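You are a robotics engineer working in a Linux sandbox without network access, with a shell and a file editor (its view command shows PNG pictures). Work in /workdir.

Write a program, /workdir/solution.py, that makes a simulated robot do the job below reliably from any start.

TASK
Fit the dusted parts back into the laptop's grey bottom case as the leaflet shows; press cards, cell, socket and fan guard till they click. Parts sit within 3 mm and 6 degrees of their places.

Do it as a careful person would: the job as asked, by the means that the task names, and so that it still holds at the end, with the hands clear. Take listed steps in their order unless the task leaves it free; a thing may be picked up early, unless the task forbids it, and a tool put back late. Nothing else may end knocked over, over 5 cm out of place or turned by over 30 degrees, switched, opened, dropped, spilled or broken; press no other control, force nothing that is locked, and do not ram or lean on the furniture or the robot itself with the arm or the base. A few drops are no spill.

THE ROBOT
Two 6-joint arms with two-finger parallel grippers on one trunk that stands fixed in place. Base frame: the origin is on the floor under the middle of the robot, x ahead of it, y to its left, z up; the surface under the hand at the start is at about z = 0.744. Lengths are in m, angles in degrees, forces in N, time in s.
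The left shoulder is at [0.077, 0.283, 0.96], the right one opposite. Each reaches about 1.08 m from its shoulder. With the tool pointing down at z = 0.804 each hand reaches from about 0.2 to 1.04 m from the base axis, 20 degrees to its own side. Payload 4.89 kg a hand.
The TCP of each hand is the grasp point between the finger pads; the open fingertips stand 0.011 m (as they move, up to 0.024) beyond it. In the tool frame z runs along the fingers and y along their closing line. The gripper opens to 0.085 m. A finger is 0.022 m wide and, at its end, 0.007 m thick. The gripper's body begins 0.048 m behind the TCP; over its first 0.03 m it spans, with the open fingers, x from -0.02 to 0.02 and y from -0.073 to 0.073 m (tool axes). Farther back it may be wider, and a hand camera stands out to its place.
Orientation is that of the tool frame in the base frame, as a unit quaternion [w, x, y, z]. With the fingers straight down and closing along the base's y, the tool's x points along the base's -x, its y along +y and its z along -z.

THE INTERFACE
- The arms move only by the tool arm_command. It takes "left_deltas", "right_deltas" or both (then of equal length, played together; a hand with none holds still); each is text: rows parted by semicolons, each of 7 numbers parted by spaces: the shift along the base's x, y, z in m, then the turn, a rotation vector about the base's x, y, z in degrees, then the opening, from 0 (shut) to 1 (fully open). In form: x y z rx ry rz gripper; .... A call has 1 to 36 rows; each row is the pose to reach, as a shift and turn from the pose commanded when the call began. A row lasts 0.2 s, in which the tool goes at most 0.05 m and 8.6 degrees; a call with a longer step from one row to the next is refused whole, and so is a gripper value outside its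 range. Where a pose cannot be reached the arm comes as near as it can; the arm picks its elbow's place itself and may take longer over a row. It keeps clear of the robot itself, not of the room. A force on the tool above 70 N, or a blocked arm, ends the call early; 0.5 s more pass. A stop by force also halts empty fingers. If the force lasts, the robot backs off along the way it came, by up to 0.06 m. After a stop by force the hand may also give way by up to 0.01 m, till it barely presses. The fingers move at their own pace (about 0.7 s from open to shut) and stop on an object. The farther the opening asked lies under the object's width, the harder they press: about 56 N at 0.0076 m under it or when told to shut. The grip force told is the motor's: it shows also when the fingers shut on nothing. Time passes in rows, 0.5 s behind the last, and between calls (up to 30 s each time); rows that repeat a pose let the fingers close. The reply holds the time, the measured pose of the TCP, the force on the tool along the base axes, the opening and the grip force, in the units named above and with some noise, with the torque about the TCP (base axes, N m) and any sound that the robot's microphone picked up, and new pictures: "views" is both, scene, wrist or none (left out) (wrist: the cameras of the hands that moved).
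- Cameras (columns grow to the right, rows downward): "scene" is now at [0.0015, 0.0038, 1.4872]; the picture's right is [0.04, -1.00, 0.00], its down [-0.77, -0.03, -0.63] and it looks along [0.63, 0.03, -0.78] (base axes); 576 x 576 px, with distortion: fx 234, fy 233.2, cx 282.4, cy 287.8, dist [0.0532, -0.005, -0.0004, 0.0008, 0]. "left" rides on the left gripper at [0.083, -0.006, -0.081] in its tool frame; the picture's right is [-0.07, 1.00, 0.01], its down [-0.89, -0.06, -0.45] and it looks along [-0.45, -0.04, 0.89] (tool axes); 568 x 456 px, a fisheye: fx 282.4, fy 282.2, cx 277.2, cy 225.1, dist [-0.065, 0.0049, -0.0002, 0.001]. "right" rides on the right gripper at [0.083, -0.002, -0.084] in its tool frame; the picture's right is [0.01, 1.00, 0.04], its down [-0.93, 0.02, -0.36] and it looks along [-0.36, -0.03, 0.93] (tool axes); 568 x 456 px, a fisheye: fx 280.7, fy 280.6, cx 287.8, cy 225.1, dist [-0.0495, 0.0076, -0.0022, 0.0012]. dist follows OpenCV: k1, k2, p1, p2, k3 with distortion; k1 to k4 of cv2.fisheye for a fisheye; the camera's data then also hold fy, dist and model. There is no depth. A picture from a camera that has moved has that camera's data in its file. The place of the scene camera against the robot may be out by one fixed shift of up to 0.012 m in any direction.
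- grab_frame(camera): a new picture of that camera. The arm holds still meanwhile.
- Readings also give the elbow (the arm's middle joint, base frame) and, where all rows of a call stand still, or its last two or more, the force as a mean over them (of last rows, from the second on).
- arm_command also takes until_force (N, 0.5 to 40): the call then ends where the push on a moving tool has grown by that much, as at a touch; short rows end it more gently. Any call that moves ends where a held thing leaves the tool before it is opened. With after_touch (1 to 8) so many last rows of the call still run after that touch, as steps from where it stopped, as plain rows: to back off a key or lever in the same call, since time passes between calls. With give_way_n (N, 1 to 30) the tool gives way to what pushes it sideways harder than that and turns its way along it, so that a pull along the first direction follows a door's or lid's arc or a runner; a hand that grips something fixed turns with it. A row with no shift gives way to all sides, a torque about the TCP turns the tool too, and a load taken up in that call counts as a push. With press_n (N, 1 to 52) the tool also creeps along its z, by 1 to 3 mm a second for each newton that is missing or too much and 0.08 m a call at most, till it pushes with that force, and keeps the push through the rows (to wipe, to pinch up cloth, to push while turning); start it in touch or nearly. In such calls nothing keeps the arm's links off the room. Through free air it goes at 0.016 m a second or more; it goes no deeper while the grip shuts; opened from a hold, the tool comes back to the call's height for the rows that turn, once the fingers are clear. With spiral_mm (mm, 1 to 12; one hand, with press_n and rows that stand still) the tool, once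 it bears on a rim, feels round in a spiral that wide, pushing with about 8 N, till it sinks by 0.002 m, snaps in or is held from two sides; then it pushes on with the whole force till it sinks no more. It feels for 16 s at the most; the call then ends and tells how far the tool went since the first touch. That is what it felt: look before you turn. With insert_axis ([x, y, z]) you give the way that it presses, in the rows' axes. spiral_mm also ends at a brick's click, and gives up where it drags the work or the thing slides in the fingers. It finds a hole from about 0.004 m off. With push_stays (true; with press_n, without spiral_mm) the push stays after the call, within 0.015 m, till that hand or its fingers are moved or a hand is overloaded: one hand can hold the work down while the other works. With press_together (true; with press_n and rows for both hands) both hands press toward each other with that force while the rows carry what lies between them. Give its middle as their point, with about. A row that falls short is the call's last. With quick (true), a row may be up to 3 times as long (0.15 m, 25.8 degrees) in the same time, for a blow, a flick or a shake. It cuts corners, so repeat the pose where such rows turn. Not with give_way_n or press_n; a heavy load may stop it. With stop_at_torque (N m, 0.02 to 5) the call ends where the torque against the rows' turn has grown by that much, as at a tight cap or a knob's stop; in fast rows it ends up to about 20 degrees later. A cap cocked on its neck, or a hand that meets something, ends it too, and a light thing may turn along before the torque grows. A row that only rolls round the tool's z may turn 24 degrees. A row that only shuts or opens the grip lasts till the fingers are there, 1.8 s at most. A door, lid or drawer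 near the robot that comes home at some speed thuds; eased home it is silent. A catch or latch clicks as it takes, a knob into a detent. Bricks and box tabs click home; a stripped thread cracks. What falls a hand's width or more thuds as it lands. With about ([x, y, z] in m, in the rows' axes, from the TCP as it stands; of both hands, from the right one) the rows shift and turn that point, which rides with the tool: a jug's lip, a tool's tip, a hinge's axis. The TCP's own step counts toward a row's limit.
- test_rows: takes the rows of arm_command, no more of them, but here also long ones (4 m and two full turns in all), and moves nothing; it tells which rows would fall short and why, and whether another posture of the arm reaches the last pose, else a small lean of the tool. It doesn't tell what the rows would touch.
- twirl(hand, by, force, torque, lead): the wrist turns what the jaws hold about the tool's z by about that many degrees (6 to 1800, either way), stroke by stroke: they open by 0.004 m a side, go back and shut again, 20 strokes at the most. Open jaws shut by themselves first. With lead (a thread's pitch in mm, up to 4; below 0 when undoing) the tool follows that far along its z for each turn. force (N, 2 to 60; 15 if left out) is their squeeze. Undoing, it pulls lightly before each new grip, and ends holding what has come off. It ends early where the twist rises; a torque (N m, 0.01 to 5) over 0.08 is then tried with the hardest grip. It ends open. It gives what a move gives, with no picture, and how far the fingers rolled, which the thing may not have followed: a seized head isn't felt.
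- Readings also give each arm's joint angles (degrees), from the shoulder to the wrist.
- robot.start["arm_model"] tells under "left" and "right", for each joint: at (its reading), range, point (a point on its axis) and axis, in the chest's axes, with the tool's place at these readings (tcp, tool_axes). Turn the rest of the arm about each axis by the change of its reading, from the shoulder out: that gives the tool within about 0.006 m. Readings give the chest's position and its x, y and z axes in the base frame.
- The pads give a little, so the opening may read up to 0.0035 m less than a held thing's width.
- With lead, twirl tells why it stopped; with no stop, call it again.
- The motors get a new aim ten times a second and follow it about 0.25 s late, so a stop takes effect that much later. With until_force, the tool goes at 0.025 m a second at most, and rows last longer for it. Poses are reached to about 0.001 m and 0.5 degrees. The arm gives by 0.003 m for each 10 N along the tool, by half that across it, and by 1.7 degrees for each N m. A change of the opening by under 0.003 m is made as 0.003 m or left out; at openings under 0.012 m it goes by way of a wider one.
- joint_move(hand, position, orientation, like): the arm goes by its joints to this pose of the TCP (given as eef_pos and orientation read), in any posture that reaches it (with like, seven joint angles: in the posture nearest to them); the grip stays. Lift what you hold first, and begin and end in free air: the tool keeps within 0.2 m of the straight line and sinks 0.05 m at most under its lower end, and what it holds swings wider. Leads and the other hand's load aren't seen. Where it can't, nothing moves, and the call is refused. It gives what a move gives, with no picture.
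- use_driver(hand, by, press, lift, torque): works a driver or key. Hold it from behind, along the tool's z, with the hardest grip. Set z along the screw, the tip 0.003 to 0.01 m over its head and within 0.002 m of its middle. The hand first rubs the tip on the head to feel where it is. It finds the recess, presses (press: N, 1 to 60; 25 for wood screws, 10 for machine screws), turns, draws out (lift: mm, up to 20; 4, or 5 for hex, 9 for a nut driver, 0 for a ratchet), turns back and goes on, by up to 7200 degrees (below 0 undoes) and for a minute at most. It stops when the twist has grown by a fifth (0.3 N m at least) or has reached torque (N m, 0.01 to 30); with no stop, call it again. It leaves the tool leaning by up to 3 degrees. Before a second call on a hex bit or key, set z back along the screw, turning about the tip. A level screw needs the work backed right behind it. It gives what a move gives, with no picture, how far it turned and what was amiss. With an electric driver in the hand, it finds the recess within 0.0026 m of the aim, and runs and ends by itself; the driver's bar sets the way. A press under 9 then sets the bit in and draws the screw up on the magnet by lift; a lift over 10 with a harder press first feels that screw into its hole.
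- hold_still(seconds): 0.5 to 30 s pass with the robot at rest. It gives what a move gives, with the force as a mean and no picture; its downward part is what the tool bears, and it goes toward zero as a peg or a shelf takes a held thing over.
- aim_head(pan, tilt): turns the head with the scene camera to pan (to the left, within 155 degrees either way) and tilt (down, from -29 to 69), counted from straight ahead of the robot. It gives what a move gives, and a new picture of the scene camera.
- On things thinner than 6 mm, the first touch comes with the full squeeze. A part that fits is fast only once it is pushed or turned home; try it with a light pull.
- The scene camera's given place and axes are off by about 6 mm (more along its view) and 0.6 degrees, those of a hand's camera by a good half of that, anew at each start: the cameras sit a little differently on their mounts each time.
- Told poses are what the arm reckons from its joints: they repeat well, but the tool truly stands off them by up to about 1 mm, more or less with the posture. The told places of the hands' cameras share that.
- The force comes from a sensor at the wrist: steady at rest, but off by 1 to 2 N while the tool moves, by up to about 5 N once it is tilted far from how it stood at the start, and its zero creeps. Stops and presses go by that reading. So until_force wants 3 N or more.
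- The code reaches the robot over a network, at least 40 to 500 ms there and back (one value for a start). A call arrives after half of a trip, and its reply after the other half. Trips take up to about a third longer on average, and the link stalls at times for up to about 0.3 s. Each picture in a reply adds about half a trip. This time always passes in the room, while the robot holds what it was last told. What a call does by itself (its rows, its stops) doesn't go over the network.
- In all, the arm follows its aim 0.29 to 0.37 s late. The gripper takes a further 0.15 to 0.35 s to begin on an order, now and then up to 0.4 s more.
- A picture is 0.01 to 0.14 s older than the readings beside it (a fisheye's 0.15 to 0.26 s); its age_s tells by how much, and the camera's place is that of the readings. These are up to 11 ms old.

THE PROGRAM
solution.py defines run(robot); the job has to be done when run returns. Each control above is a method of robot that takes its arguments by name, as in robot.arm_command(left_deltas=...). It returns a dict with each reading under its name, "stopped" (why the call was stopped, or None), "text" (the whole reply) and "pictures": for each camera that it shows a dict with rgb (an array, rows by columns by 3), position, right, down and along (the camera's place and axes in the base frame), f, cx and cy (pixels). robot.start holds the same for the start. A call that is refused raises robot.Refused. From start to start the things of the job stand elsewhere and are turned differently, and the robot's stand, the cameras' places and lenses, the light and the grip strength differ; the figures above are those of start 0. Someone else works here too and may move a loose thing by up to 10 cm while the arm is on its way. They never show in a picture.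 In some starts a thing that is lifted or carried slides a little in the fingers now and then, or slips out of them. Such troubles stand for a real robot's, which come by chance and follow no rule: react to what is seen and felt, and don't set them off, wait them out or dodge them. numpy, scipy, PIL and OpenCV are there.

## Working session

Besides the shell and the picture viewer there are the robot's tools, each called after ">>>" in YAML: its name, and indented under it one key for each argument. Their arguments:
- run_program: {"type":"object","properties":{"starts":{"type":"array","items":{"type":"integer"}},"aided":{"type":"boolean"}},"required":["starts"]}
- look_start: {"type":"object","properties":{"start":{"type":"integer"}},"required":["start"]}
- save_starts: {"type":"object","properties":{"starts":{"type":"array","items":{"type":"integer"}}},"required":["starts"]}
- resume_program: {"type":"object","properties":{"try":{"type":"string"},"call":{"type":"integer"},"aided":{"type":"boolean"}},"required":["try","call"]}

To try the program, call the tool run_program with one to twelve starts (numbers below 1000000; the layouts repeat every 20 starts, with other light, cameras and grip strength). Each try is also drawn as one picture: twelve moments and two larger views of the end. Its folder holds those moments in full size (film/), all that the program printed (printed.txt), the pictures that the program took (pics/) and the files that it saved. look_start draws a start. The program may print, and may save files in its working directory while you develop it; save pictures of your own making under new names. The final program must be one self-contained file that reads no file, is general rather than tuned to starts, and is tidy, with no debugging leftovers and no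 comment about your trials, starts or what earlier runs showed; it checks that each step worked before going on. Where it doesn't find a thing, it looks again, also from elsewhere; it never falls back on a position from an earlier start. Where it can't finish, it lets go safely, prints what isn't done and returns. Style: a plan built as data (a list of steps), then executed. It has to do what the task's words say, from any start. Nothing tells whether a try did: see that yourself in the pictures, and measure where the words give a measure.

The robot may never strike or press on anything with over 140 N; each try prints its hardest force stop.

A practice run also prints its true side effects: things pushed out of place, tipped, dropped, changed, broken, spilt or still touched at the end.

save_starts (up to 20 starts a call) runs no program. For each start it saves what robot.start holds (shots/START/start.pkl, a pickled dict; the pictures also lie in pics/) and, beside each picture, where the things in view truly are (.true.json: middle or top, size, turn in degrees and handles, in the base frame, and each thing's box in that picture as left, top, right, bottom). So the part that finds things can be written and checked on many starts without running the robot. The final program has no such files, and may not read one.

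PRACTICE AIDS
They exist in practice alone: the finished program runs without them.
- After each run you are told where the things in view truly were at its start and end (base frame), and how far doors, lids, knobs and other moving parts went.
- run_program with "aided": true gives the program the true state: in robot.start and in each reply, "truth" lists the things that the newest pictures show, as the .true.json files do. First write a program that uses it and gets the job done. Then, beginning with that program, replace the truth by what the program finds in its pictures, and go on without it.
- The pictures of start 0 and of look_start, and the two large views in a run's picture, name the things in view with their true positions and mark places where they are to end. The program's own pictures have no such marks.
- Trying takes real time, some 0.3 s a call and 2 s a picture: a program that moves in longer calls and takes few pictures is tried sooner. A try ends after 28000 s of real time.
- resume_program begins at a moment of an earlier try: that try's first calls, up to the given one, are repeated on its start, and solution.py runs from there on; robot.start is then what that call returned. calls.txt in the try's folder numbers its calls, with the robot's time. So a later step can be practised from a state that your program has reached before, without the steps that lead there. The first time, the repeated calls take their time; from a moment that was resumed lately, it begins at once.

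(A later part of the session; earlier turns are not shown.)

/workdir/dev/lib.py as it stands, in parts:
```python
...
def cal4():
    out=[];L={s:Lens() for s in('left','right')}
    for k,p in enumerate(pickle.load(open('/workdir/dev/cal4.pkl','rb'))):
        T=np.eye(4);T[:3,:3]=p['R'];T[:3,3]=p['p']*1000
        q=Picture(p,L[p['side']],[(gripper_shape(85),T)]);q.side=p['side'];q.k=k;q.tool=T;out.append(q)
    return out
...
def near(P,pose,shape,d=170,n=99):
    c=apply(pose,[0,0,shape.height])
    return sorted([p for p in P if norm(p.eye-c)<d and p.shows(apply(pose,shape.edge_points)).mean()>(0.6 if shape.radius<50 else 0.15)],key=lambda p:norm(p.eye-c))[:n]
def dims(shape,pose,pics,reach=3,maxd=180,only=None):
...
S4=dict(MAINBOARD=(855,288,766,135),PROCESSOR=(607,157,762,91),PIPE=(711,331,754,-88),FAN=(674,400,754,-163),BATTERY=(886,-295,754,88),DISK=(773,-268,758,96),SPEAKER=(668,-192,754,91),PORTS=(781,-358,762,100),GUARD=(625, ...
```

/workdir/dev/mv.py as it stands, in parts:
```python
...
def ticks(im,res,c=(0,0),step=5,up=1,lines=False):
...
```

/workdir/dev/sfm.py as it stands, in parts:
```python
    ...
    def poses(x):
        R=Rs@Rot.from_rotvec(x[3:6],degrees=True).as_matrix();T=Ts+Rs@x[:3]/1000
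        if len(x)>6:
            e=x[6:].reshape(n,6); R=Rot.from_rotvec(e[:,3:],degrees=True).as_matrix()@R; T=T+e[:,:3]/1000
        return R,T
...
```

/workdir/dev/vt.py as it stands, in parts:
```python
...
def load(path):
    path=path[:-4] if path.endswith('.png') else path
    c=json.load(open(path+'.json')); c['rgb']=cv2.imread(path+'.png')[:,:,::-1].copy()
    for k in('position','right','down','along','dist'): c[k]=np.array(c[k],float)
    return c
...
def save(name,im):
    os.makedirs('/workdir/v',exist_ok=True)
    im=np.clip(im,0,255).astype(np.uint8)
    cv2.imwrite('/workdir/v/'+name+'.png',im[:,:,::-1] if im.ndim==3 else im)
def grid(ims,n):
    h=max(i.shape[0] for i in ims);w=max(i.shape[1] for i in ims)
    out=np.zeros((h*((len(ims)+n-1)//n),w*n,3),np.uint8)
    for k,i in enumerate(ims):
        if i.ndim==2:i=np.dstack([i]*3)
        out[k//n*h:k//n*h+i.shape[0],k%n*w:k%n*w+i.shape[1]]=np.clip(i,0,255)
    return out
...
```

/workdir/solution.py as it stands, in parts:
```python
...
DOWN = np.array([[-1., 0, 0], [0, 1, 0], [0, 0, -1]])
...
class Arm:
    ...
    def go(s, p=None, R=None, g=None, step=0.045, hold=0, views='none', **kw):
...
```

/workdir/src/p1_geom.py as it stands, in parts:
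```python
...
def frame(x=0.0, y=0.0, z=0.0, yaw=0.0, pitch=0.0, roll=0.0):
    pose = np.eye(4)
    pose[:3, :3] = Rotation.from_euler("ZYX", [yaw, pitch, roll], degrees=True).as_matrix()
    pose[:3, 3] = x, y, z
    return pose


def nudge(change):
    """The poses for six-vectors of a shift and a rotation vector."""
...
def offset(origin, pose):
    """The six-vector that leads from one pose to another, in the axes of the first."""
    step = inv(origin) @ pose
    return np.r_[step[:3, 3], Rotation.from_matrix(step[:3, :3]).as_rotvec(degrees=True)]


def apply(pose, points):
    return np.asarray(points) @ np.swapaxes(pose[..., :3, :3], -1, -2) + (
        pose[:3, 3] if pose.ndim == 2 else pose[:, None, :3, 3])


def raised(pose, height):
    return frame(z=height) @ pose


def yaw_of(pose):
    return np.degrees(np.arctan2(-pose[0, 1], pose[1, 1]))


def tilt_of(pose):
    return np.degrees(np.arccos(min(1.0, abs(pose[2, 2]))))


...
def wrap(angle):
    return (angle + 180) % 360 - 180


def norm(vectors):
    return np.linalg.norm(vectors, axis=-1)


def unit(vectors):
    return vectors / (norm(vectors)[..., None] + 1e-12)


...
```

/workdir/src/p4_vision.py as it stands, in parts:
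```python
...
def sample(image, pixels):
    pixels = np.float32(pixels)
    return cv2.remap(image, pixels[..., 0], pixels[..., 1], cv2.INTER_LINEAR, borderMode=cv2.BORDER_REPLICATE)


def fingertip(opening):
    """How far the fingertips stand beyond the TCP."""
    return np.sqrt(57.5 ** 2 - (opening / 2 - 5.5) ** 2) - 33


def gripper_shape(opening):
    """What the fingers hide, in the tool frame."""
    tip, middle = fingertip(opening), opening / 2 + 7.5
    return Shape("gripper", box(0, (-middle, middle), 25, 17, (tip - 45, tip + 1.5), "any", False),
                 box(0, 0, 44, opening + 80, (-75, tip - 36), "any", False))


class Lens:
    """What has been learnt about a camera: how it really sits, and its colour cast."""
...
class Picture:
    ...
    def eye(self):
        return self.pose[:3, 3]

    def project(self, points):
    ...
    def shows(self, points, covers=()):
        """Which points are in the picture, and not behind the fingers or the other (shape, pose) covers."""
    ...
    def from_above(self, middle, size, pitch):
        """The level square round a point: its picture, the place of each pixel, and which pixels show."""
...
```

View /workdir/v/a.png

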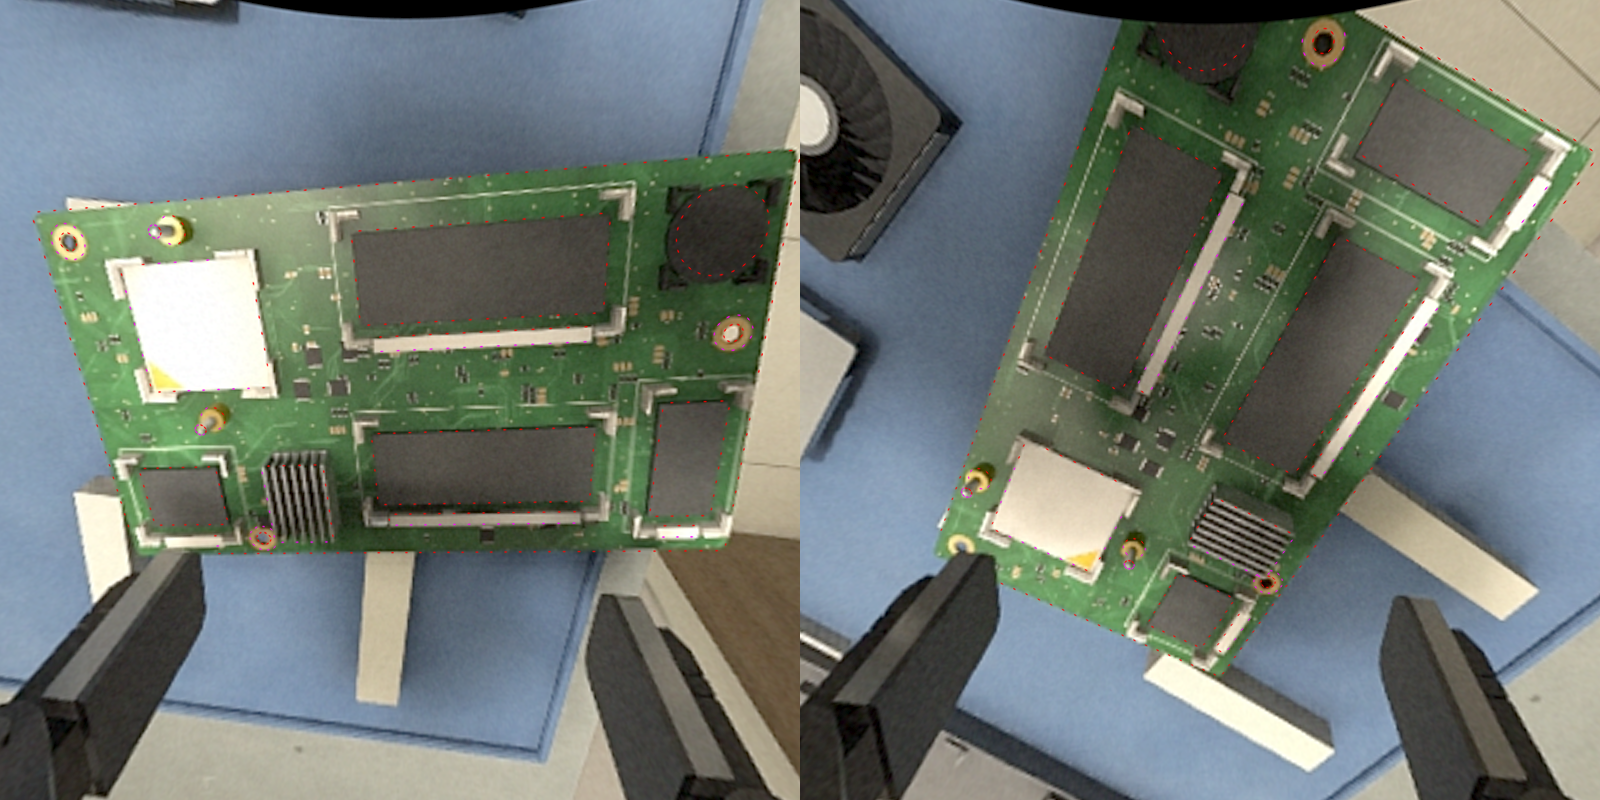

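```bash
cd /workdir/dev; cat > t3.py <<'E'
from lib import *
from mv import ticks
P=cal4();sh=CASE;poses={}
for side in('left','right'):
    pose=frame(*S4['CASE']);Q=near([p for p in P if p.side==side],pose,sh,260)
    pose,s,n=fit(sh,pose,Q,[3,3,1,.1,.1,3],5);print(side,len(Q),pose[:3,3],yaw_of(pose),tilt_of(pose),s,n);poses[side]=pose
# bring right into left's frame
C=poses['left']@inv(poses['right'])
for p in P:
    if p.side=='right': p.told=C@p.told;p.covers=[(a,C@b) for a,b in p.covers]
pose=poses['left'];Q=near(P,pose,sh,260)
dims(sh,pose,Q,reach=4,maxd=170)
res=0.2
xs=np.arange(-170,170,res)+res/2;ys=-(np.arange(-120,120,res)+res/2)
X=apply(pose,np.dstack(np.broadcast_arrays(xs,ys[:,None],float(sys.argv[1]))).reshape(-1,3)).reshape(len(ys),len(xs),3)
acc=0;W=0
for p in Q:
    m=cv2.resize(np.float32(p.shows(X[5::10,5::10].reshape(-1,3)).reshape(len(ys)//10,-1)),X.shape[1::-1])>.99
    w=m*np.exp(-(norm(X[...,:2]-p.eye[:2])/35)**2)+1e-30
    im=np.log(np.float32(sample(p.rgb,p.project(X)))+10);im-=cv2.resize(cv2.GaussianBlur(cv2.resize(im.mean(2),None,fx=.1,fy=.1),(0,0),5),X.shape[1::-1])[...,None]
    acc=acc+im*w[...,None];W=W+w
save('a',ticks(np.clip(128+200*acc/W[...,None],0,255).astype(np.uint8),res,step=10))
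E
python t3.py 4 | cut -c1-82,118-
```

```text
left 22 [787.98  20.83 756.72] -88.11594387433148 0.01882320348579656 0.4941774716
right 17 [787.49  21.99 758.23] -88.0935579199023 0.009299128587182555 0.450163522
   1 grey   box  c -163.89   -0.10  size   2.00 228.05  z -4.80  9.20 | d [ 0.11 - ag 0.51/0.00
   2 grey   box  c  164.04    0.48  size   1.96 227.76  z -4.80  9.08 | d [ 0.04   ag 0.45/0.00
   3 grey   box  c    0.22 -113.02  size 330.23   1.98  z -4.80  9.24 | d [ 0.22 -6 ag 0.51/0.00
   4 grey   box  c    0.22  113.08  size 330.21   1.93  z -4.80  9.12 | d [ 0.22   ag 0.52/0.00
   5 light  box  c  -66.54   75.15  size  11.12  20.57  z  0.00  1.37 | d [-0.04 -ag 0.35/0.00
   6 light  box  c  -66.03   15.11  size  10.02  20.65  z  0.00  1.58 | d [ 0.47   ag 0.47/0.00
   7 light  box  c  -41.49   75.88  size   9.72  22.11  z  0.00  0.75 | d [-0.49   ag 0.35/0.00
   8 light  box  c  -40.74   15.58  size   9.94  21.84  z  0.00  1.97 | d [ 0.26   ag 0.43/0.00
   9 light  box  c   13.96   75.69  size   9.73  21.75  z  0.00  1.46 | d [-0.04  ag 0.76/0.00
  10 light  box  c   13.90   15.63  size   9.72  21.57  z  0.00  1.44 | d [-0.1    ag 0.52/0.00
  11 light  box  c   53.99   75.63  size   9.74  21.79  z  0.00  1.57 | d [-0.01   ag 0.69/0.00
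  12 light  box  c   53.94   15.61  size   9.89  21.75  z  0.00  1.64 | d [-0.06   ag 0.57/0.00
  13 light  box  c   93.83   75.58  size   9.59  21.70  z  0.00  1.63 | d [-0.17  ag 0.60/0.00
  14 light  box  c   93.93   15.57  size   9.66  21.79  z  0.00  1.79 | d [-0.07   ag 0.52/0.00
  15 light  box  c  149.72   36.58  size   9.75  21.65  z  0.00  1.72 | d [-0.28 - ag 0.71/0.00
  16 light  box  c -123.77   97.99  size  57.55  11.64  z  0.00  3.27 | d [-0.77 - ag 0.69/0.00
  17 light  disc c  -74.96   97.00  size   8.57   8.75  z  0.00  4.42 | d [ 0.04 -ag 0.45/0.00
  18 light  disc c  100.80   62.55  size   8.56   8.21  z  0.00  1.77 | d [ 1.8  -ag 0.39/0.00
  19 light  disc c  -35.89    1.83  size   8.97   8.78  z  0.00  2.22 | d [ 1.11  ag 0.29/0.00
  20 light  disc c  128.73   12.62  size   8.77   8.79  z  0.00  1.94 | d [ 0.73 - ag 0.51/0.00
  21 light  disc c  128.77   60.56  size   8.78   8.73  z  0.00  1.87 | d [ 0.77 -ag 0.67/0.00
  22 white  box  c  -52.09  -16.08  size  26.70   5.17  z  0.00  4.38 | d [-0.09   ag 0.48/0.00
  23 black  box  c   50.71  -49.83  size   4.82  42.05  z  0.00  2.27 | d [-0.29   ag 0.40/0.00
```

View /workdir/v/a.png

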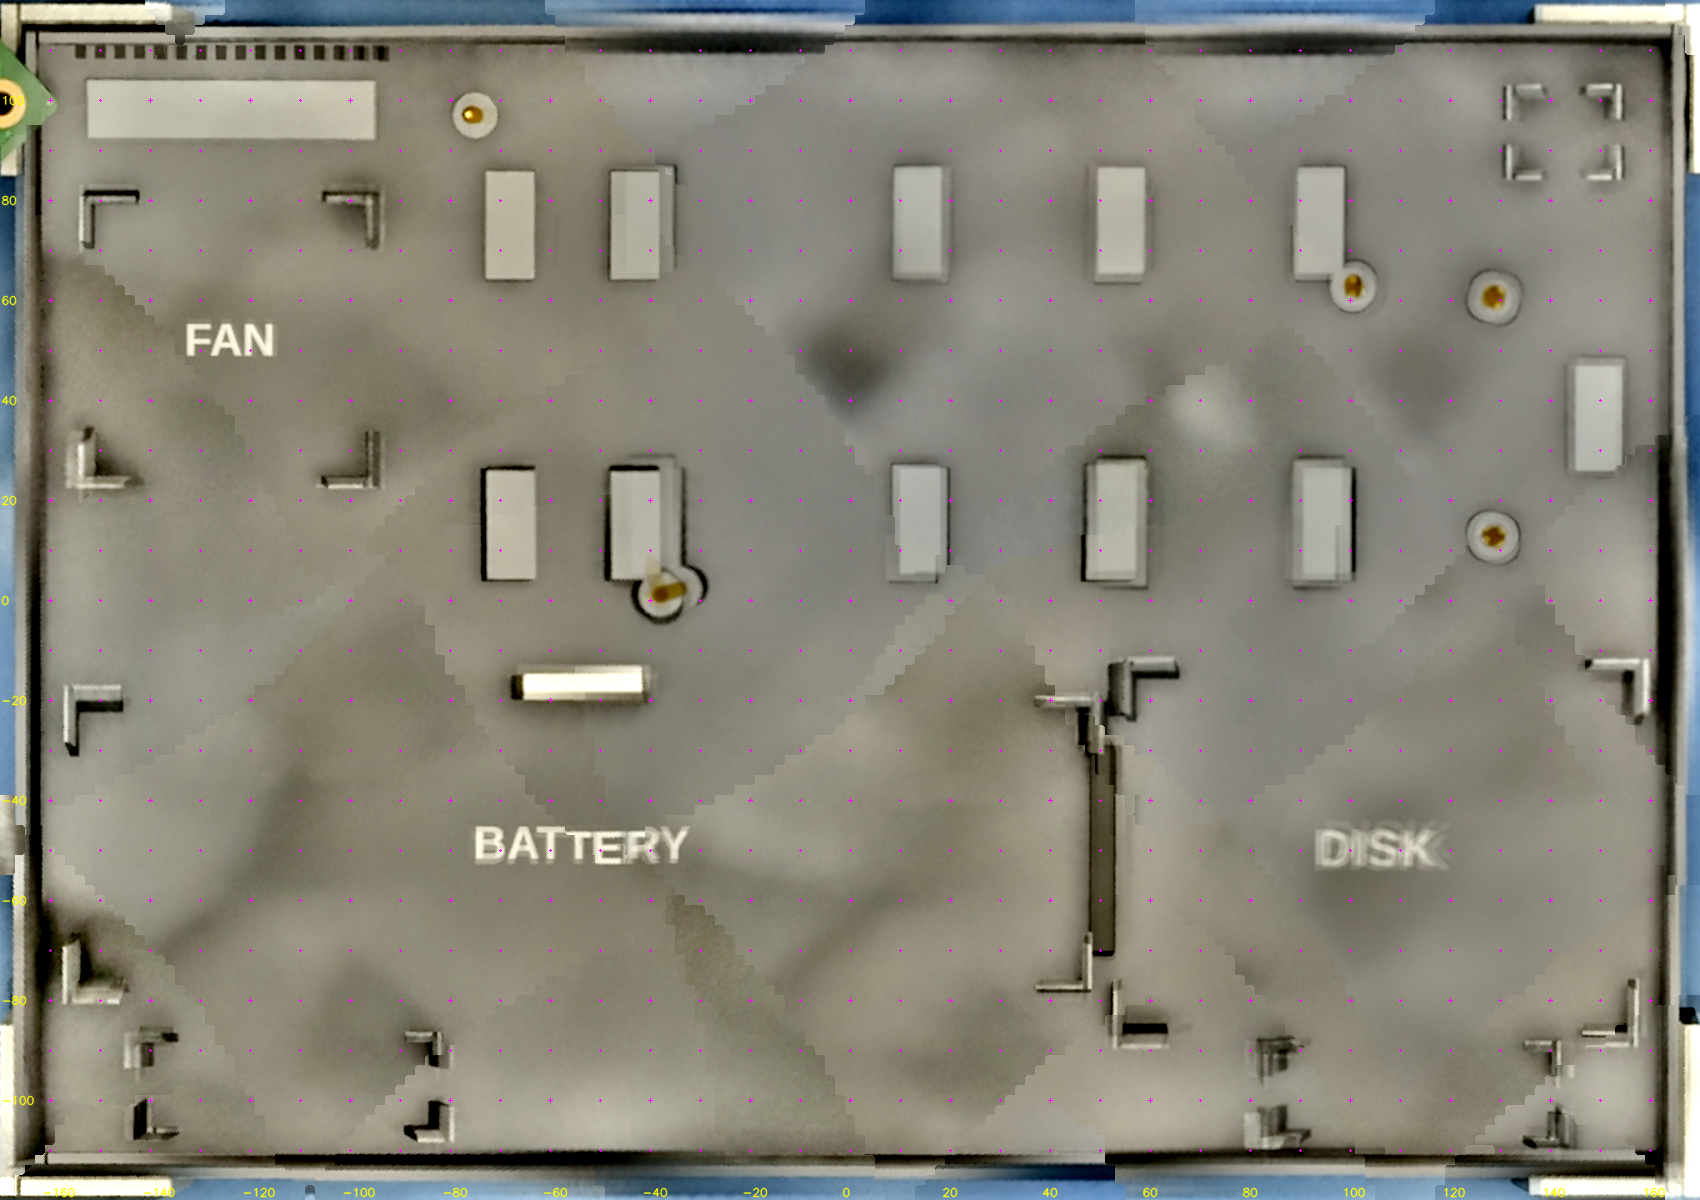

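```bash
cd /workdir/src; cat > p5_arm.py <<'E'
# -------------------------------------------------------------------------------------------- arms

WIDE = 85.0


class Trouble(Exception):
    """Something didn't go as it should."""


def twist_and_swing(pose):
    """Splits a tool orientation into a turn about the vertical and the lean that is left."""
    turn = Rotation.from_matrix(pose[:3, :3] @ DOWN[:3, :3])
    twist = np.degrees(2 * np.arctan2(*turn.as_quat()[2:]))
    return wrap(twist), (Rotation.from_euler("z", -twist, degrees=True) * turn).as_rotvec(degrees=True)


class Arm:
    def __init__(self, robot, side):
        self.robot, self.side, self.lens = robot, side, Lens()
        self.note(robot.start)
        self.aim, self.opening = self.pose, min(self.width, WIDE)
        self.camera = inv(self.pose) @ self.picture().told
        model = robot.start["arm_model"][side]
        joints, across = np.array(model["point"]) * 1000, np.array(model["axis"][1])
        self.base = joints[0] + np.array(robot.start["chest position"]) * 1000
        self.length = norm(np.cross(np.diff(joints[2:5], axis=0), across)).sum()
        self.sidestep = (joints[6] - joints[0]) @ across
        self.wrist_length = norm(joints[6] - joints[5])
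        self.hand_length = norm(joints[6] - np.array(model["tcp"]) * 1000)

    def note(self, reply):
        self.reply = reply
        self.pose = np.eye(4)
        self.pose[:3, :3] = Rotation.from_quat(np.roll(reply[self.side + "_orientation"], -1)).as_matrix()
        self.pose[:3, 3] = np.array(reply[self.side + "_eef_pos"]) * 1000
        self.width = reply[self.side + "_gripper_width"] * 1000
        self.force = np.array(reply[self.side + "_wrist_force"])

    def posture(self, pose):
        """How much of the arm's length is left at this pose, and where the shoulder then points."""
        wrist = pose[:3, 3] - 242.3 * pose[:3, 2] - self.base
        heading = np.arctan2(wrist[1], wrist[0]) - np.arcsin(np.clip(self.sidestep / norm(wrist[:2]), -1, 1))
        across = np.array([-np.sin(heading), np.cos(heading), 0])
        wrist -= 99.7 * unit(np.cross(pose[:3, 2], across))
        return self.length - norm(np.cross(wrist, across)), np.degrees(heading)

    def reaches(self, pose, spare=10):
        left, heading = self.posture(pose)
        return spare < left < 550 and abs(wrap(twist_and_swing(pose)[0] - heading)) < 171

    def path(self, start, end, stride):
        """Poses from start to end that turn the way the wrist can go."""
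        ends = []
        for pose in (start, end):
            (twist, swing), heading = twist_and_swing(pose), self.posture(pose)[1]
            ends.append(np.r_[pose[:3, 3], heading + wrap(twist - heading), swing])
        way = ends[1] - ends[0]
        count = int(max(norm(way[:3]) / stride, (abs(way[3]) + norm(way[4:])) / 7.5)) + 1
        return [frame(*step[:4]) @ nudge([0, 0, 0, *step[4:]]) @ DOWN for step in np.linspace(*ends, count + 1)[1:]]

    def move(self, *targets, opening=None, stride=45, rest=0, **options):
        """Goes through the poses and rests so many rows. Gives why it was stopped, or None."""
        self.opening = self.opening if opening is None else float(np.clip(opening, 0, WIDE))
        stops = [self.aim, *(targets or [self.aim])]
        poses = [pose for leg in zip(stops, stops[1:]) for pose in self.path(*leg, stride)] + stops[-1:] * rest
        while poses:
            rows = []
            while poses and len(rows) < 36 and (not rows or norm(rows[-1][3:6]) < 110):
                goal = poses.pop(0)
                turn = Rotation.from_matrix(goal[:3, :3] @ self.aim[:3, :3].T).as_rotvec(degrees=True)
                rows.append(np.r_[(goal - self.aim)[:3, 3] / 1000, turn, self.opening / WIDE])
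            text = "; ".join(" ".join(f"{value:.6f}" for value in row) for row in rows)
            self.note(self.robot.arm_command(**{self.side + "_deltas": text}, **options))
            stopped = self.reply["stopped"] or ("out of reach" if "out of reach" in self.reply["text"] else None)
            self.aim = self.pose if stopped else goal
            if stopped:
                return stopped
        return None

    def picture(self):
        data = self.robot.grab_frame(camera=self.side)["pictures"][self.side]
        return Picture(data, self.lens, [(gripper_shape(self.width), self.pose)])

    def viewpoint(self, spot, height, twist=0, lean=0, slant=20):
        """The pose that puts the camera this high over a spot, seeing it at this slant from the vertical."""
        pose = frame(*spot, twist) @ frame(-height * np.tan(np.radians(slant)), 0, height, pitch=-lean) @ DOWN
        return pose @ frame(*-self.camera[:3, 3])


E
cd ../dev; cat > mk.sh <<'E'
#!/bin/bash
# mk.sh extra.py -> solution.py
cd /workdir/src; cat p[1-9]*.py > ../solution.py; cd ../dev; for f in "$@"; do cat $f >> ../solution.py; done
E
chmod +x mk.sh; cat > rec.py <<'E'

import pickle, time, sys
np.set_printoptions(precision=2, suppress=True, linewidth=200)
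_picture = Arm.picture
_count = [0]
def _rec_picture(self):
    p = _picture(self)
    p.n = _count[0]; _count[0] += 1
    with open('pics.pkl', 'ab') as f:
        pickle.dump(dict(png=cv2.imencode('.png', p.rgb)[1], told=p.told, focal=p.focal, middle=p.middle, dist=p.dist, side=self.side, tool=self.pose, width=self.width,
                         mount=self.lens.mount, gain=self.lens.gain), f)
    return p
Arm.picture = _rec_picture
def LOG(*a):
    with open('log.txt', 'a') as f: print(*a, file=f)
E
cat > ex7.py <<'E'
def run(robot):
    L, R = Arm(robot, 'left'), Arm(robot, 'right')
    print(R.length, R.sidestep, L.sidestep, R.base)
    L.move(frame(450, 520, 1000) @ DOWN)
    z=[t for t in robot.start['truth'] if 'speaker' in t['name']][0]['foot_top_z'][0]*1000
    case = frame(701, -62, z+5, -88)
    R.move(frame(650, -100, 950) @ DOWN)
    spots=[(x,y) for k,y in enumerate((-85,0,75)) for x in (-125,-45,45,125)[::1 if k%2==0 else -1]]
    for k, yaw in enumerate((-135, -45, 45, 135)):
        for s in spots[::1 if k%2==0 else -1]:
            T=R.viewpoint(apply(case,[*s,0]),100,yaw,15,22)
            print(int(R.posture(T)[0]),R.move(T,rest=4),end='; ') if not R.reaches(T) else R.move(T,rest=4)
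            R.picture()
    print()
    for w in (0,30,56):
      for F in (4,12):
        T=frame(*apply(case,[-50,-50,0]))@DOWN@frame(z=-fingertip(w))
        R.move(raised(T,40),opening=w); R.move(raised(T,8),rest=4); f0=R.force
        s=R.move(raised(T,-6),stride=1,until_force=F)
        print(w,F,s,(R.pose-T)[:3,3],R.force-f0,R.width)
        if w==0: print(R.reply['text'][:400])
        R.note(robot.hold_still(seconds=0.6)); print('    ',(R.pose-T)[:3,3],R.force-f0,R.pose[2,3]); R.picture()
        R.move(raised(R.aim,-2),rest=3); print('    ',(R.pose-T)[:3,3],R.force-f0,R.pose[2,3]); R.picture()
    R.move(raised(T,60))
E
./mk.sh rec.py ex7.py
```

```text
(no output)
```

>>> run_program:
  starts: [11]
  aided: true

```text
start 11: the program ran to its end; ended at 179 s after 145 calls; force stops 0; side effects: none; picture: runs/010_start11/film.png
truly, at the start (base frame, m): dusted mainboard middle [0.698, 0.265, 0.775], turned 143.0 degrees; laptop processor middle [0.519, 0.071, 0.764], turned -99.0 degrees; copper heat pipe middle [0.618, 0.243, 0.761], turned -88.0 degrees; laptop fan middle [0.505, 0.301, 0.759], turned -175.0 degrees; laptop battery middle [0.781, -0.375, 0.76], turned 96.0 degrees; laptop disk middle [0.682, -0.311, 0.768], turned 111.0 degrees; laptop speaker middle [0.533, -0.403, 0.76], turned -46.0 degrees; laptop speaker middle [0.599, -0.283, 0.76], turned 100.0 degrees; port board middle [0.688, -0.438, 0.767], turned -88.0 degrees; steel fan guard middle [0.531, 0.203, 0.764], turned -89.0 degrees; laptop memory card middle [0.52, -0.017, 0.764], turned -95.0 degrees; laptop memory card middle [0.522, -0.108, 0.764], turned 80.0 degrees; wireless card middle [0.529, -0.189, 0.764], turned 62.0 degrees; flash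 card middle [0.534, -0.25, 0.764], turned -82.0 degrees; clock cell middle [0.516, 0.128, 0.764], turned -104.0 degrees; charging socket middle [0.597, -0.356, 0.76], turned -134.0 degrees
truly, at the end (base frame, m): dusted mainboard middle [0.698, 0.266, 0.775], turned 143.0 degrees; laptop processor middle [0.519, 0.072, 0.764], turned -99.0 degrees; copper heat pipe middle [0.619, 0.243, 0.761], turned -88.0 degrees; laptop fan middle [0.505, 0.301, 0.759], turned -175.0 degrees; laptop battery middle [0.781, -0.375, 0.76], turned 96.0 degrees; laptop disk middle [0.682, -0.311, 0.768], turned 111.0 degrees; laptop speaker middle [0.533, -0.403, 0.76], turned -46.0 degrees; laptop speaker middle [0.599, -0.283, 0.76], turned 100.0 degrees; port board middle [0.688, -0.438, 0.767], turned -88.0 degrees; steel fan guard middle [0.531, 0.203, 0.764], turned -89.0 degrees; laptop memory card middle [0.521, -0.017, 0.764], turned -95.0 degrees; laptop memory card middle [0.522, -0.108, 0.764], turned 80.0 degrees; wireless card middle [0.529, -0.189, 0.764], turned 62.0 degrees; flash card middle [0.534, -0.25, 0.764], turned -82.0 degrees; clock cell middle [0.516, 0.128, 0.764], turned -104.0 degrees; charging socket middle [0.597, -0.356, 0.76], turned -134.0 degrees
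816.9786031486187 133.9803 -133.94232000000002 [  60.  -419.9  960. ]

0 4 stopped in row 13 (right hand): the force on the tool changed by as much as was asked; the commanded pose now lies on the row's line, as far along as the tool got [-0.09  0.18 -0.54] [ 0.2 -0.2  0.6] 0.0
time_s: 128.3
left_eef_pos: [0.4496, 0.5201, 0.9998]
left_orientation: [0.001, 0.0, 1.0, 0.0]
left_wrist_force: [-0.5, 0.2, 0.4]
left_torque: [-0.04, -0.07, 0.01]
left_gripper_width: 0.0853
left_finger_force: 0.0
left_joint angles: [-33.9, -12.1, 0.0, 122.1, 110.0, 90.0, -33.9]
left_elbow: [-0.0099, 0.364, 1.375]
right_eef_pos: [0.6492, -0.0136, 0.7827]
right_orientation: [0.001, -0.002, 1.0, -0.0
     [-0.09  0.18 -0.54] [ 0.4 -0.4  0. ] 782.6999999999999
     [-0.09  0.18 -0.54] [-0.4 -1.1  4.5] 782.6999999999999
0 12 None [ 0.21  0.28 -0.74] [-3.  -1.8 10.2] 0.0
time_s: 137.7
left_eef_pos: [0.4493, 0.5201, 0.9999]
left_orientation: [0.001, 0.0, 1.0, 0.0]
left_wrist_force: [0.1, -0.2, 0.3]
left_torque: [0.02, 0.03, 0.01]
left_gripper_width: 0.0853
left_finger_force: 0.1
left_joint angles: [-33.9, -12.1, 0.0, 122.1, 110.0, 90.0, -33.9]
left_elbow: [-0.0099, 0.364, 1.375]
right_eef_pos: [0.6495, -0.0135, 0.7825]
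right_orientation: [0.0, 0.002, 1.0, 0.001]
ri
     [ 0.21  0.28 -0.74] [-2.8 -1.4 10.3] 782.5
     [ 0.21  0.28 -0.74] [-4.2 -2.4 14.3] 782.5
30 4 stopped in row 13 (right hand): the force on the tool changed by as much as was asked; the commanded pose now lies on the row's line, as far along as the tool got [ 0.01  0.38 -0.31] [-0.2  0.1  0.8] 29.9
     [ 0.01  0.38 -0.31] [-0.1 -0.1  0.3] 782.4
     [ 0.01  0.38 -0.41] [-1.1  0.   4.5] 782.3
30 12 stopped in row 15 (right hand): the force on the tool changed by as much as was asked; the commanded pose now lies on the row's line, as far along as the tool got [ 0.21 -0.42 -0.61] [ 0.  -0.1  1.3] 29.9
     [ 0.21 -0.42 -0.51] [ 0.  -0.4  0.9] 782.2
     [ 0.21 -0.32 -0.61] [-0.7 -0.7  4.8] 782.1
56 4 stopped in row 12 (right hand): the force on the tool changed by as much as was asked; the commanded pose now lies on the row's line, as far along as the tool got [ 0.11 -0.02 -0.42] [-0.1  0.4  0.3] 56.0
     [ 0.11 -0.02 -0.42] [ 0.2  0.3 -0.3] 778.5
     [ 0.11 -0.02 -0.42] [-1.  -0.3  3.7] 778.5
56 12 None [ 0.21  0.38 -0.52] [-2.4 -1.3 10.6] 56.300000000000004
     [ 0.21  0.38 -0.52] [-2.3 -1.3 10.5] 778.4
     [ 0.21  0.48 -0.62] [-3.4 -1.9 14.7] 778.3
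```

```bash
cd /workdir/src; cat >> p4_vision.py <<'E'
def calibrate(pictures, spot, size=300, pitch=0.5):
    """Finds how a camera really sits on its hand: rays from two pictures to the same speck must meet."""
    lens, specks, pairs = pictures[0].lens, [], []
    sift = cv2.SIFT_create(900, contrastThreshold=0.012, enable_precise_upscale=True)
    for picture in pictures:
        image, places, shown = picture.from_above(spot, size, pitch)
        keys, looks = sift.detectAndCompute(cv2.cvtColor(image, cv2.COLOR_RGB2GRAY), np.uint8(shown))
        specks.append((places[0, 0] + pitch * np.reshape([(*key.pt, 0) for key in keys], (-1, 3)), looks))
    for (i, (first, first_looks)), (j, (second, second_looks)) in itertools.combinations(enumerate(specks), 2):
        if min(len(first), len(second)) > 10 and norm(pictures[i].eye - pictures[j].eye) > 25:
            matches = [(best.distance, best.queryIdx, best.trainIdx)
                       for best, rival in cv2.BFMatcher().knnMatch(first_looks, second_looks, k=2)
                       if best.distance < 0.7 * rival.distance]
            pairs += [(i, j, *first[a], *second[b]) for _, a, b in sorted(matches) if norm(first[a] - second[b]) < 25][:80]
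    if len(pairs) < 100:
        return False
    pairs = np.array(pairs)
    told = np.array([picture.told for picture in pictures])[pairs[:, :2].astype(int)]
    poses = told @ lens.mount
    rays = unit(np.einsum("nkij,nki->nkj", poses[..., :3, :3], pairs[:, 2:].reshape(-1, 2, 3) - poses[..., :3, 3]))

    def gaps(mount):
        poses = told @ nudge(mount)
        ways = np.einsum("nkij,nkj->nki", poses[..., :3, :3], rays)
        return np.sum(unit(np.cross(ways[:, 0], ways[:, 1])) * (poses[:, 0, :3, 3] - poses[:, 1, :3, 3]), 1)

    rough = least_squares(gaps, np.zeros(6), loss="soft_l1", f_scale=0.3)
    result = least_squares(gaps, rough.x, loss="cauchy", f_scale=0.15)
    lens.mount = nudge(result.x)
    return np.median(abs(result.fun)) < 0.3


E
cd ../dev; cat >> lib.py <<'E'
def load_run(name,own=False):
    d=glob.glob('/workdir/runs/%s*'%name)[0];out=[];L={}
    with open(d+'/pics.pkl','rb') as f:
        while True:
            try: r=pickle.load(f)
            except Exception: break
            p=Picture.__new__(Picture);p.__dict__.update(r);p.rgb=cv2.imdecode(r['png'],1);p.png=None;p.fisheye=True;p.n=len(out)
            p.lens=L.setdefault(p.side,Lens());p.lens.mount=r['mount'];p.lens.gain=r['gain'];p.covers=[(gripper_shape(p.width),p.tool)];out.append(p)
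    return out
E
cat > t3.py <<'E'
from lib import *
P=load_run('010')[:48];spot=np.array([701,-62,759.]);L=P[0].lens
t=time.time();print(calibrate(P,spot,420),offset(np.eye(4),L.mount),time.time()-t);M=L.mount
pickle.dump(M,open('m11.pkl','wb'))
rng=np.random.default_rng(0)
for k in range(6):
    L.mount=np.eye(4);s=spot+[-90,-110,0]
    Q=sorted(P,key=lambda p:norm(p.eye-s)+rng.normal()*30)[:12]
    t=time.time();print(calibrate(Q,s),offset(M,L.mount),time.time()-t)
E
python t3.py
```

```text
True [-3.29  3.39 -2.57 -0.24  0.19 -0.02] 9.936551809310913
True [ 3.28 -3.4   2.57  0.24 -0.19  0.02] 1.1421082019805908
False [ 3.28 -3.4   2.57  0.24 -0.19  0.02] 0.9623146057128906
False [ 3.28 -3.4   2.57  0.24 -0.19  0.02] 0.9069445133209229
False [ 3.28 -3.4   2.57  0.24 -0.19  0.02] 0.8713047504425049
False [ 3.28 -3.4   2.57  0.24 -0.19  0.02] 0.9677624702453613
False [ 3.28 -3.4   2.57  0.24 -0.19  0.02] 0.930844783782959
```

```bash
cd /workdir/dev; cat > t3.py <<'E'
from lib import *
import lib
P=load_run('010')[:48];spot=np.array([701,-62,759.]);L=P[0].lens
M=pickle.load(open('m11.pkl','rb'))
ls=lib.least_squares
def f(*a,**k):
    r=ls(*a,**k);print('  ',len(r.fun),r.x,r.status,r.nfev,np.median(abs(r.fun)));return r
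lib.least_squares=f
rng=np.random.default_rng(0)
for k in range(3):
    L.mount=np.eye(4);s=spot+[-90,-110,0]
    Q=sorted(P,key=lambda p:norm(p.eye-s)+rng.normal()*30)[:12]
    t=time.time();print(calibrate(Q,s),offset(M,L.mount),time.time()-t)
save('a',grid([(lambda a:a[0]*a[2][...,None])(p.from_above(s,300,1)) for p in Q],6))
E
python t3.py
```

```text
   778 [  -3.2    86.91 -112.4    -0.21    0.21   -0.02] 2 17 0.1761510088126438
   778 [  -3.21  113.92 -148.16   -0.27    0.22   -0.02] 2 6 0.1694007754913566
True [ 3.28 -3.4   2.57  0.24 -0.19  0.02] 1.2762668132781982
False [ 3.28 -3.4   2.57  0.24 -0.19  0.02] 1.0913712978363037
False [ 3.28 -3.4   2.57  0.24 -0.19  0.02] 1.0385217666625977
```

View /workdir/v/a.png

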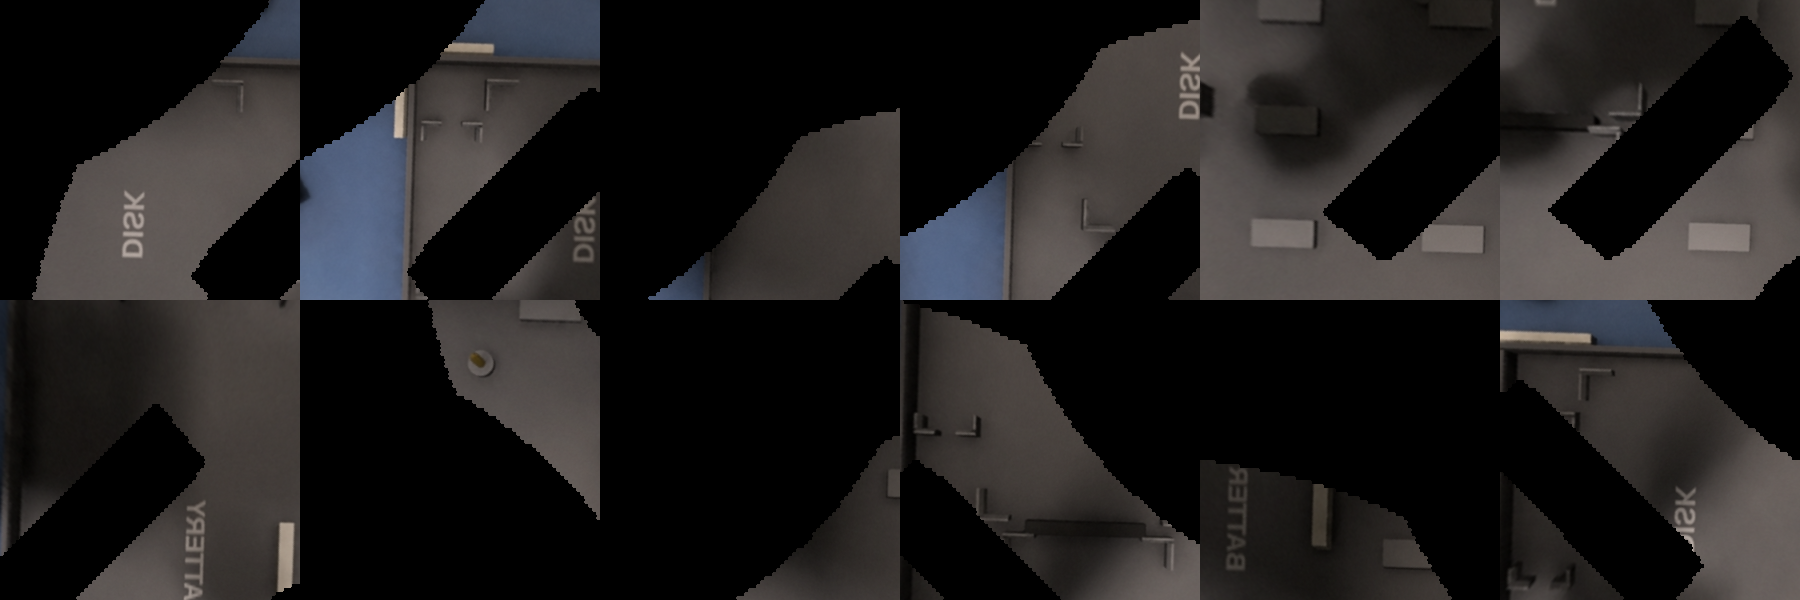

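```bash
cd /workdir/dev; cat >> lib.py <<'E'
def mosaic(Q,pose,z,x0,x1,y0,y1,res=0.2,sig=35,gain=200):
    from mv import ticks
    xs=np.arange(x0,x1-1e-6,res)+res/2;ys=(np.arange(y0,y1-1e-6,res)+res/2)[::-1]
    X=apply(pose,np.dstack(np.broadcast_arrays(xs,ys[:,None],z)).reshape(-1,3)).reshape(len(ys),len(xs),3)
    acc=0;W=0
    for p in Q:
        c=X[5::10,5::10];m=cv2.resize(np.float32(p.shows(c.reshape(-1,3)).reshape(c.shape[:2])),X.shape[1::-1])>.99
        if not m.any(): continue
        w=m*np.exp(-(norm(X[...,:2]-p.eye[:2])/sig)**2)+1e-30
        im=np.log(np.float32(sample(p.rgb,p.project(X)))+10);im-=cv2.resize(cv2.GaussianBlur(cv2.resize(im.mean(2),None,fx=.1,fy=.1),(0,0),1/res),X.shape[1::-1])[...,None]
        acc=acc+im*w[...,None];W=W+w
    return ticks(np.clip(128+gain*acc/W[...,None],0,255).astype(np.uint8),res,((x0+x1)/2,(y0+y1)/2),step=10 if res>.15 else 5)
E
cat > t3.py <<'E'
from lib import *
P=load_run('010');P=P[1:50]+P[50::4];spot=np.array([701,-62,759.]);L=P[0].lens
for i in range(2): print(calibrate(P,spot,440),offset(np.eye(4),L.mount))
pickle.dump(L.mount,open('m11.pkl','wb'))
best=(0,)
for dx,dy,a in itertools.product((-4,0,4),(-4,0,4),(-1,1)):
    pose,s,n=fit(CASE,frame(701+dx,-62+dy,758.5,-88+a),P[1:49:4],[5,5,1,.1,.1,3],12)
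    if s>best[0]:best=(s,pose)
pose,s,n=fit(CASE,best[1],P[1:49],[5,5,3,.3,.3,3],4);print(pose[:3,3],yaw_of(pose),tilt_of(pose),s)
pickle.dump(pose,open('c11.pkl','wb'))
dims(CASE,pose,P[1:49],reach=4,maxd=150)
save('a',mosaic(P[1:49],pose,0,-170,170,-120,120,sig=60))
E
python t3.py | cut -c1-72
```

```text
True [-3.31  2.83 -1.85 -0.24  0.2  -0.02]
True [-3.31  2.72 -1.7  -0.24  0.2  -0.02]
[695.56 -66.14 758.23] -88.14006973068145 0.5576573017077235 0.383464541
   1 grey   box  c -163.81    0.00  size   1.43 228.00  z -4.80  7.79 | 
   2 grey   box  c  163.47    0.00  size   1.70 228.00  z -4.80 10.36 | 
   3 grey   box  c   -0.01 -113.01  size 329.92   2.01  z -4.80  8.85 | 
   4 grey   box  c    0.95  112.82  size 328.61   1.92  z -4.80  9.75 | 
   5 light  box  c  -66.07   74.84  size   9.77  21.75  z  0.00  1.98 | 
   6 light  box  c  -66.12   14.91  size   9.71  21.75  z  0.00  2.60 | 
   7 light  box  c  -41.11   74.86  size   9.80  21.75  z  0.00  1.74 | 
   8 light  box  c  -41.16   14.89  size   9.72  21.67  z  0.00  2.46 | 
   9 light  box  c   13.90   74.80  size   9.79  21.74  z  0.00  1.65 | 
  10 light  box  c   13.93   14.78  size   9.76  21.83  z  0.00  2.29 | 
  11 light  box  c   53.92   74.73  size   9.74  21.74  z  0.00  1.55 | 
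  12 light  box  c   53.88   14.74  size   9.74  21.74  z  0.00  2.14 | 
  13 light  box  c   93.90   74.70  size   9.73  21.69  z  0.00  1.54 | 
  14 light  box  c   93.87   14.70  size   9.72  21.82  z  0.00  2.20 | 
  15 light  box  c  149.83   35.75  size   9.77  21.80  z  0.00  1.98 | 
  16 light  box  c -122.05   97.83  size  57.65  11.70  z  0.00  0.90 | 
  17 light  disc c  -73.03   96.96  size   8.37   8.11  z  0.00  1.90 | 
  18 light  disc c  100.91   61.56  size   7.96   7.69  z  0.00  1.88 | 
  19 light  disc c  -36.09    0.92  size   8.78   8.68  z  0.00  2.83 | 
  20 light  disc c  128.79   11.88  size   8.31   8.77  z  0.00  2.63 | 
  21 light  disc c  128.88   59.69  size   8.53   8.67  z  0.00  1.85 | 
  22 white  box  c  -52.09  -17.60  size  26.09   5.05  z  0.00  4.80 | 
  23 black  box  c   51.74  -50.33  size   5.25  42.93  z  0.00  3.85 | 
```

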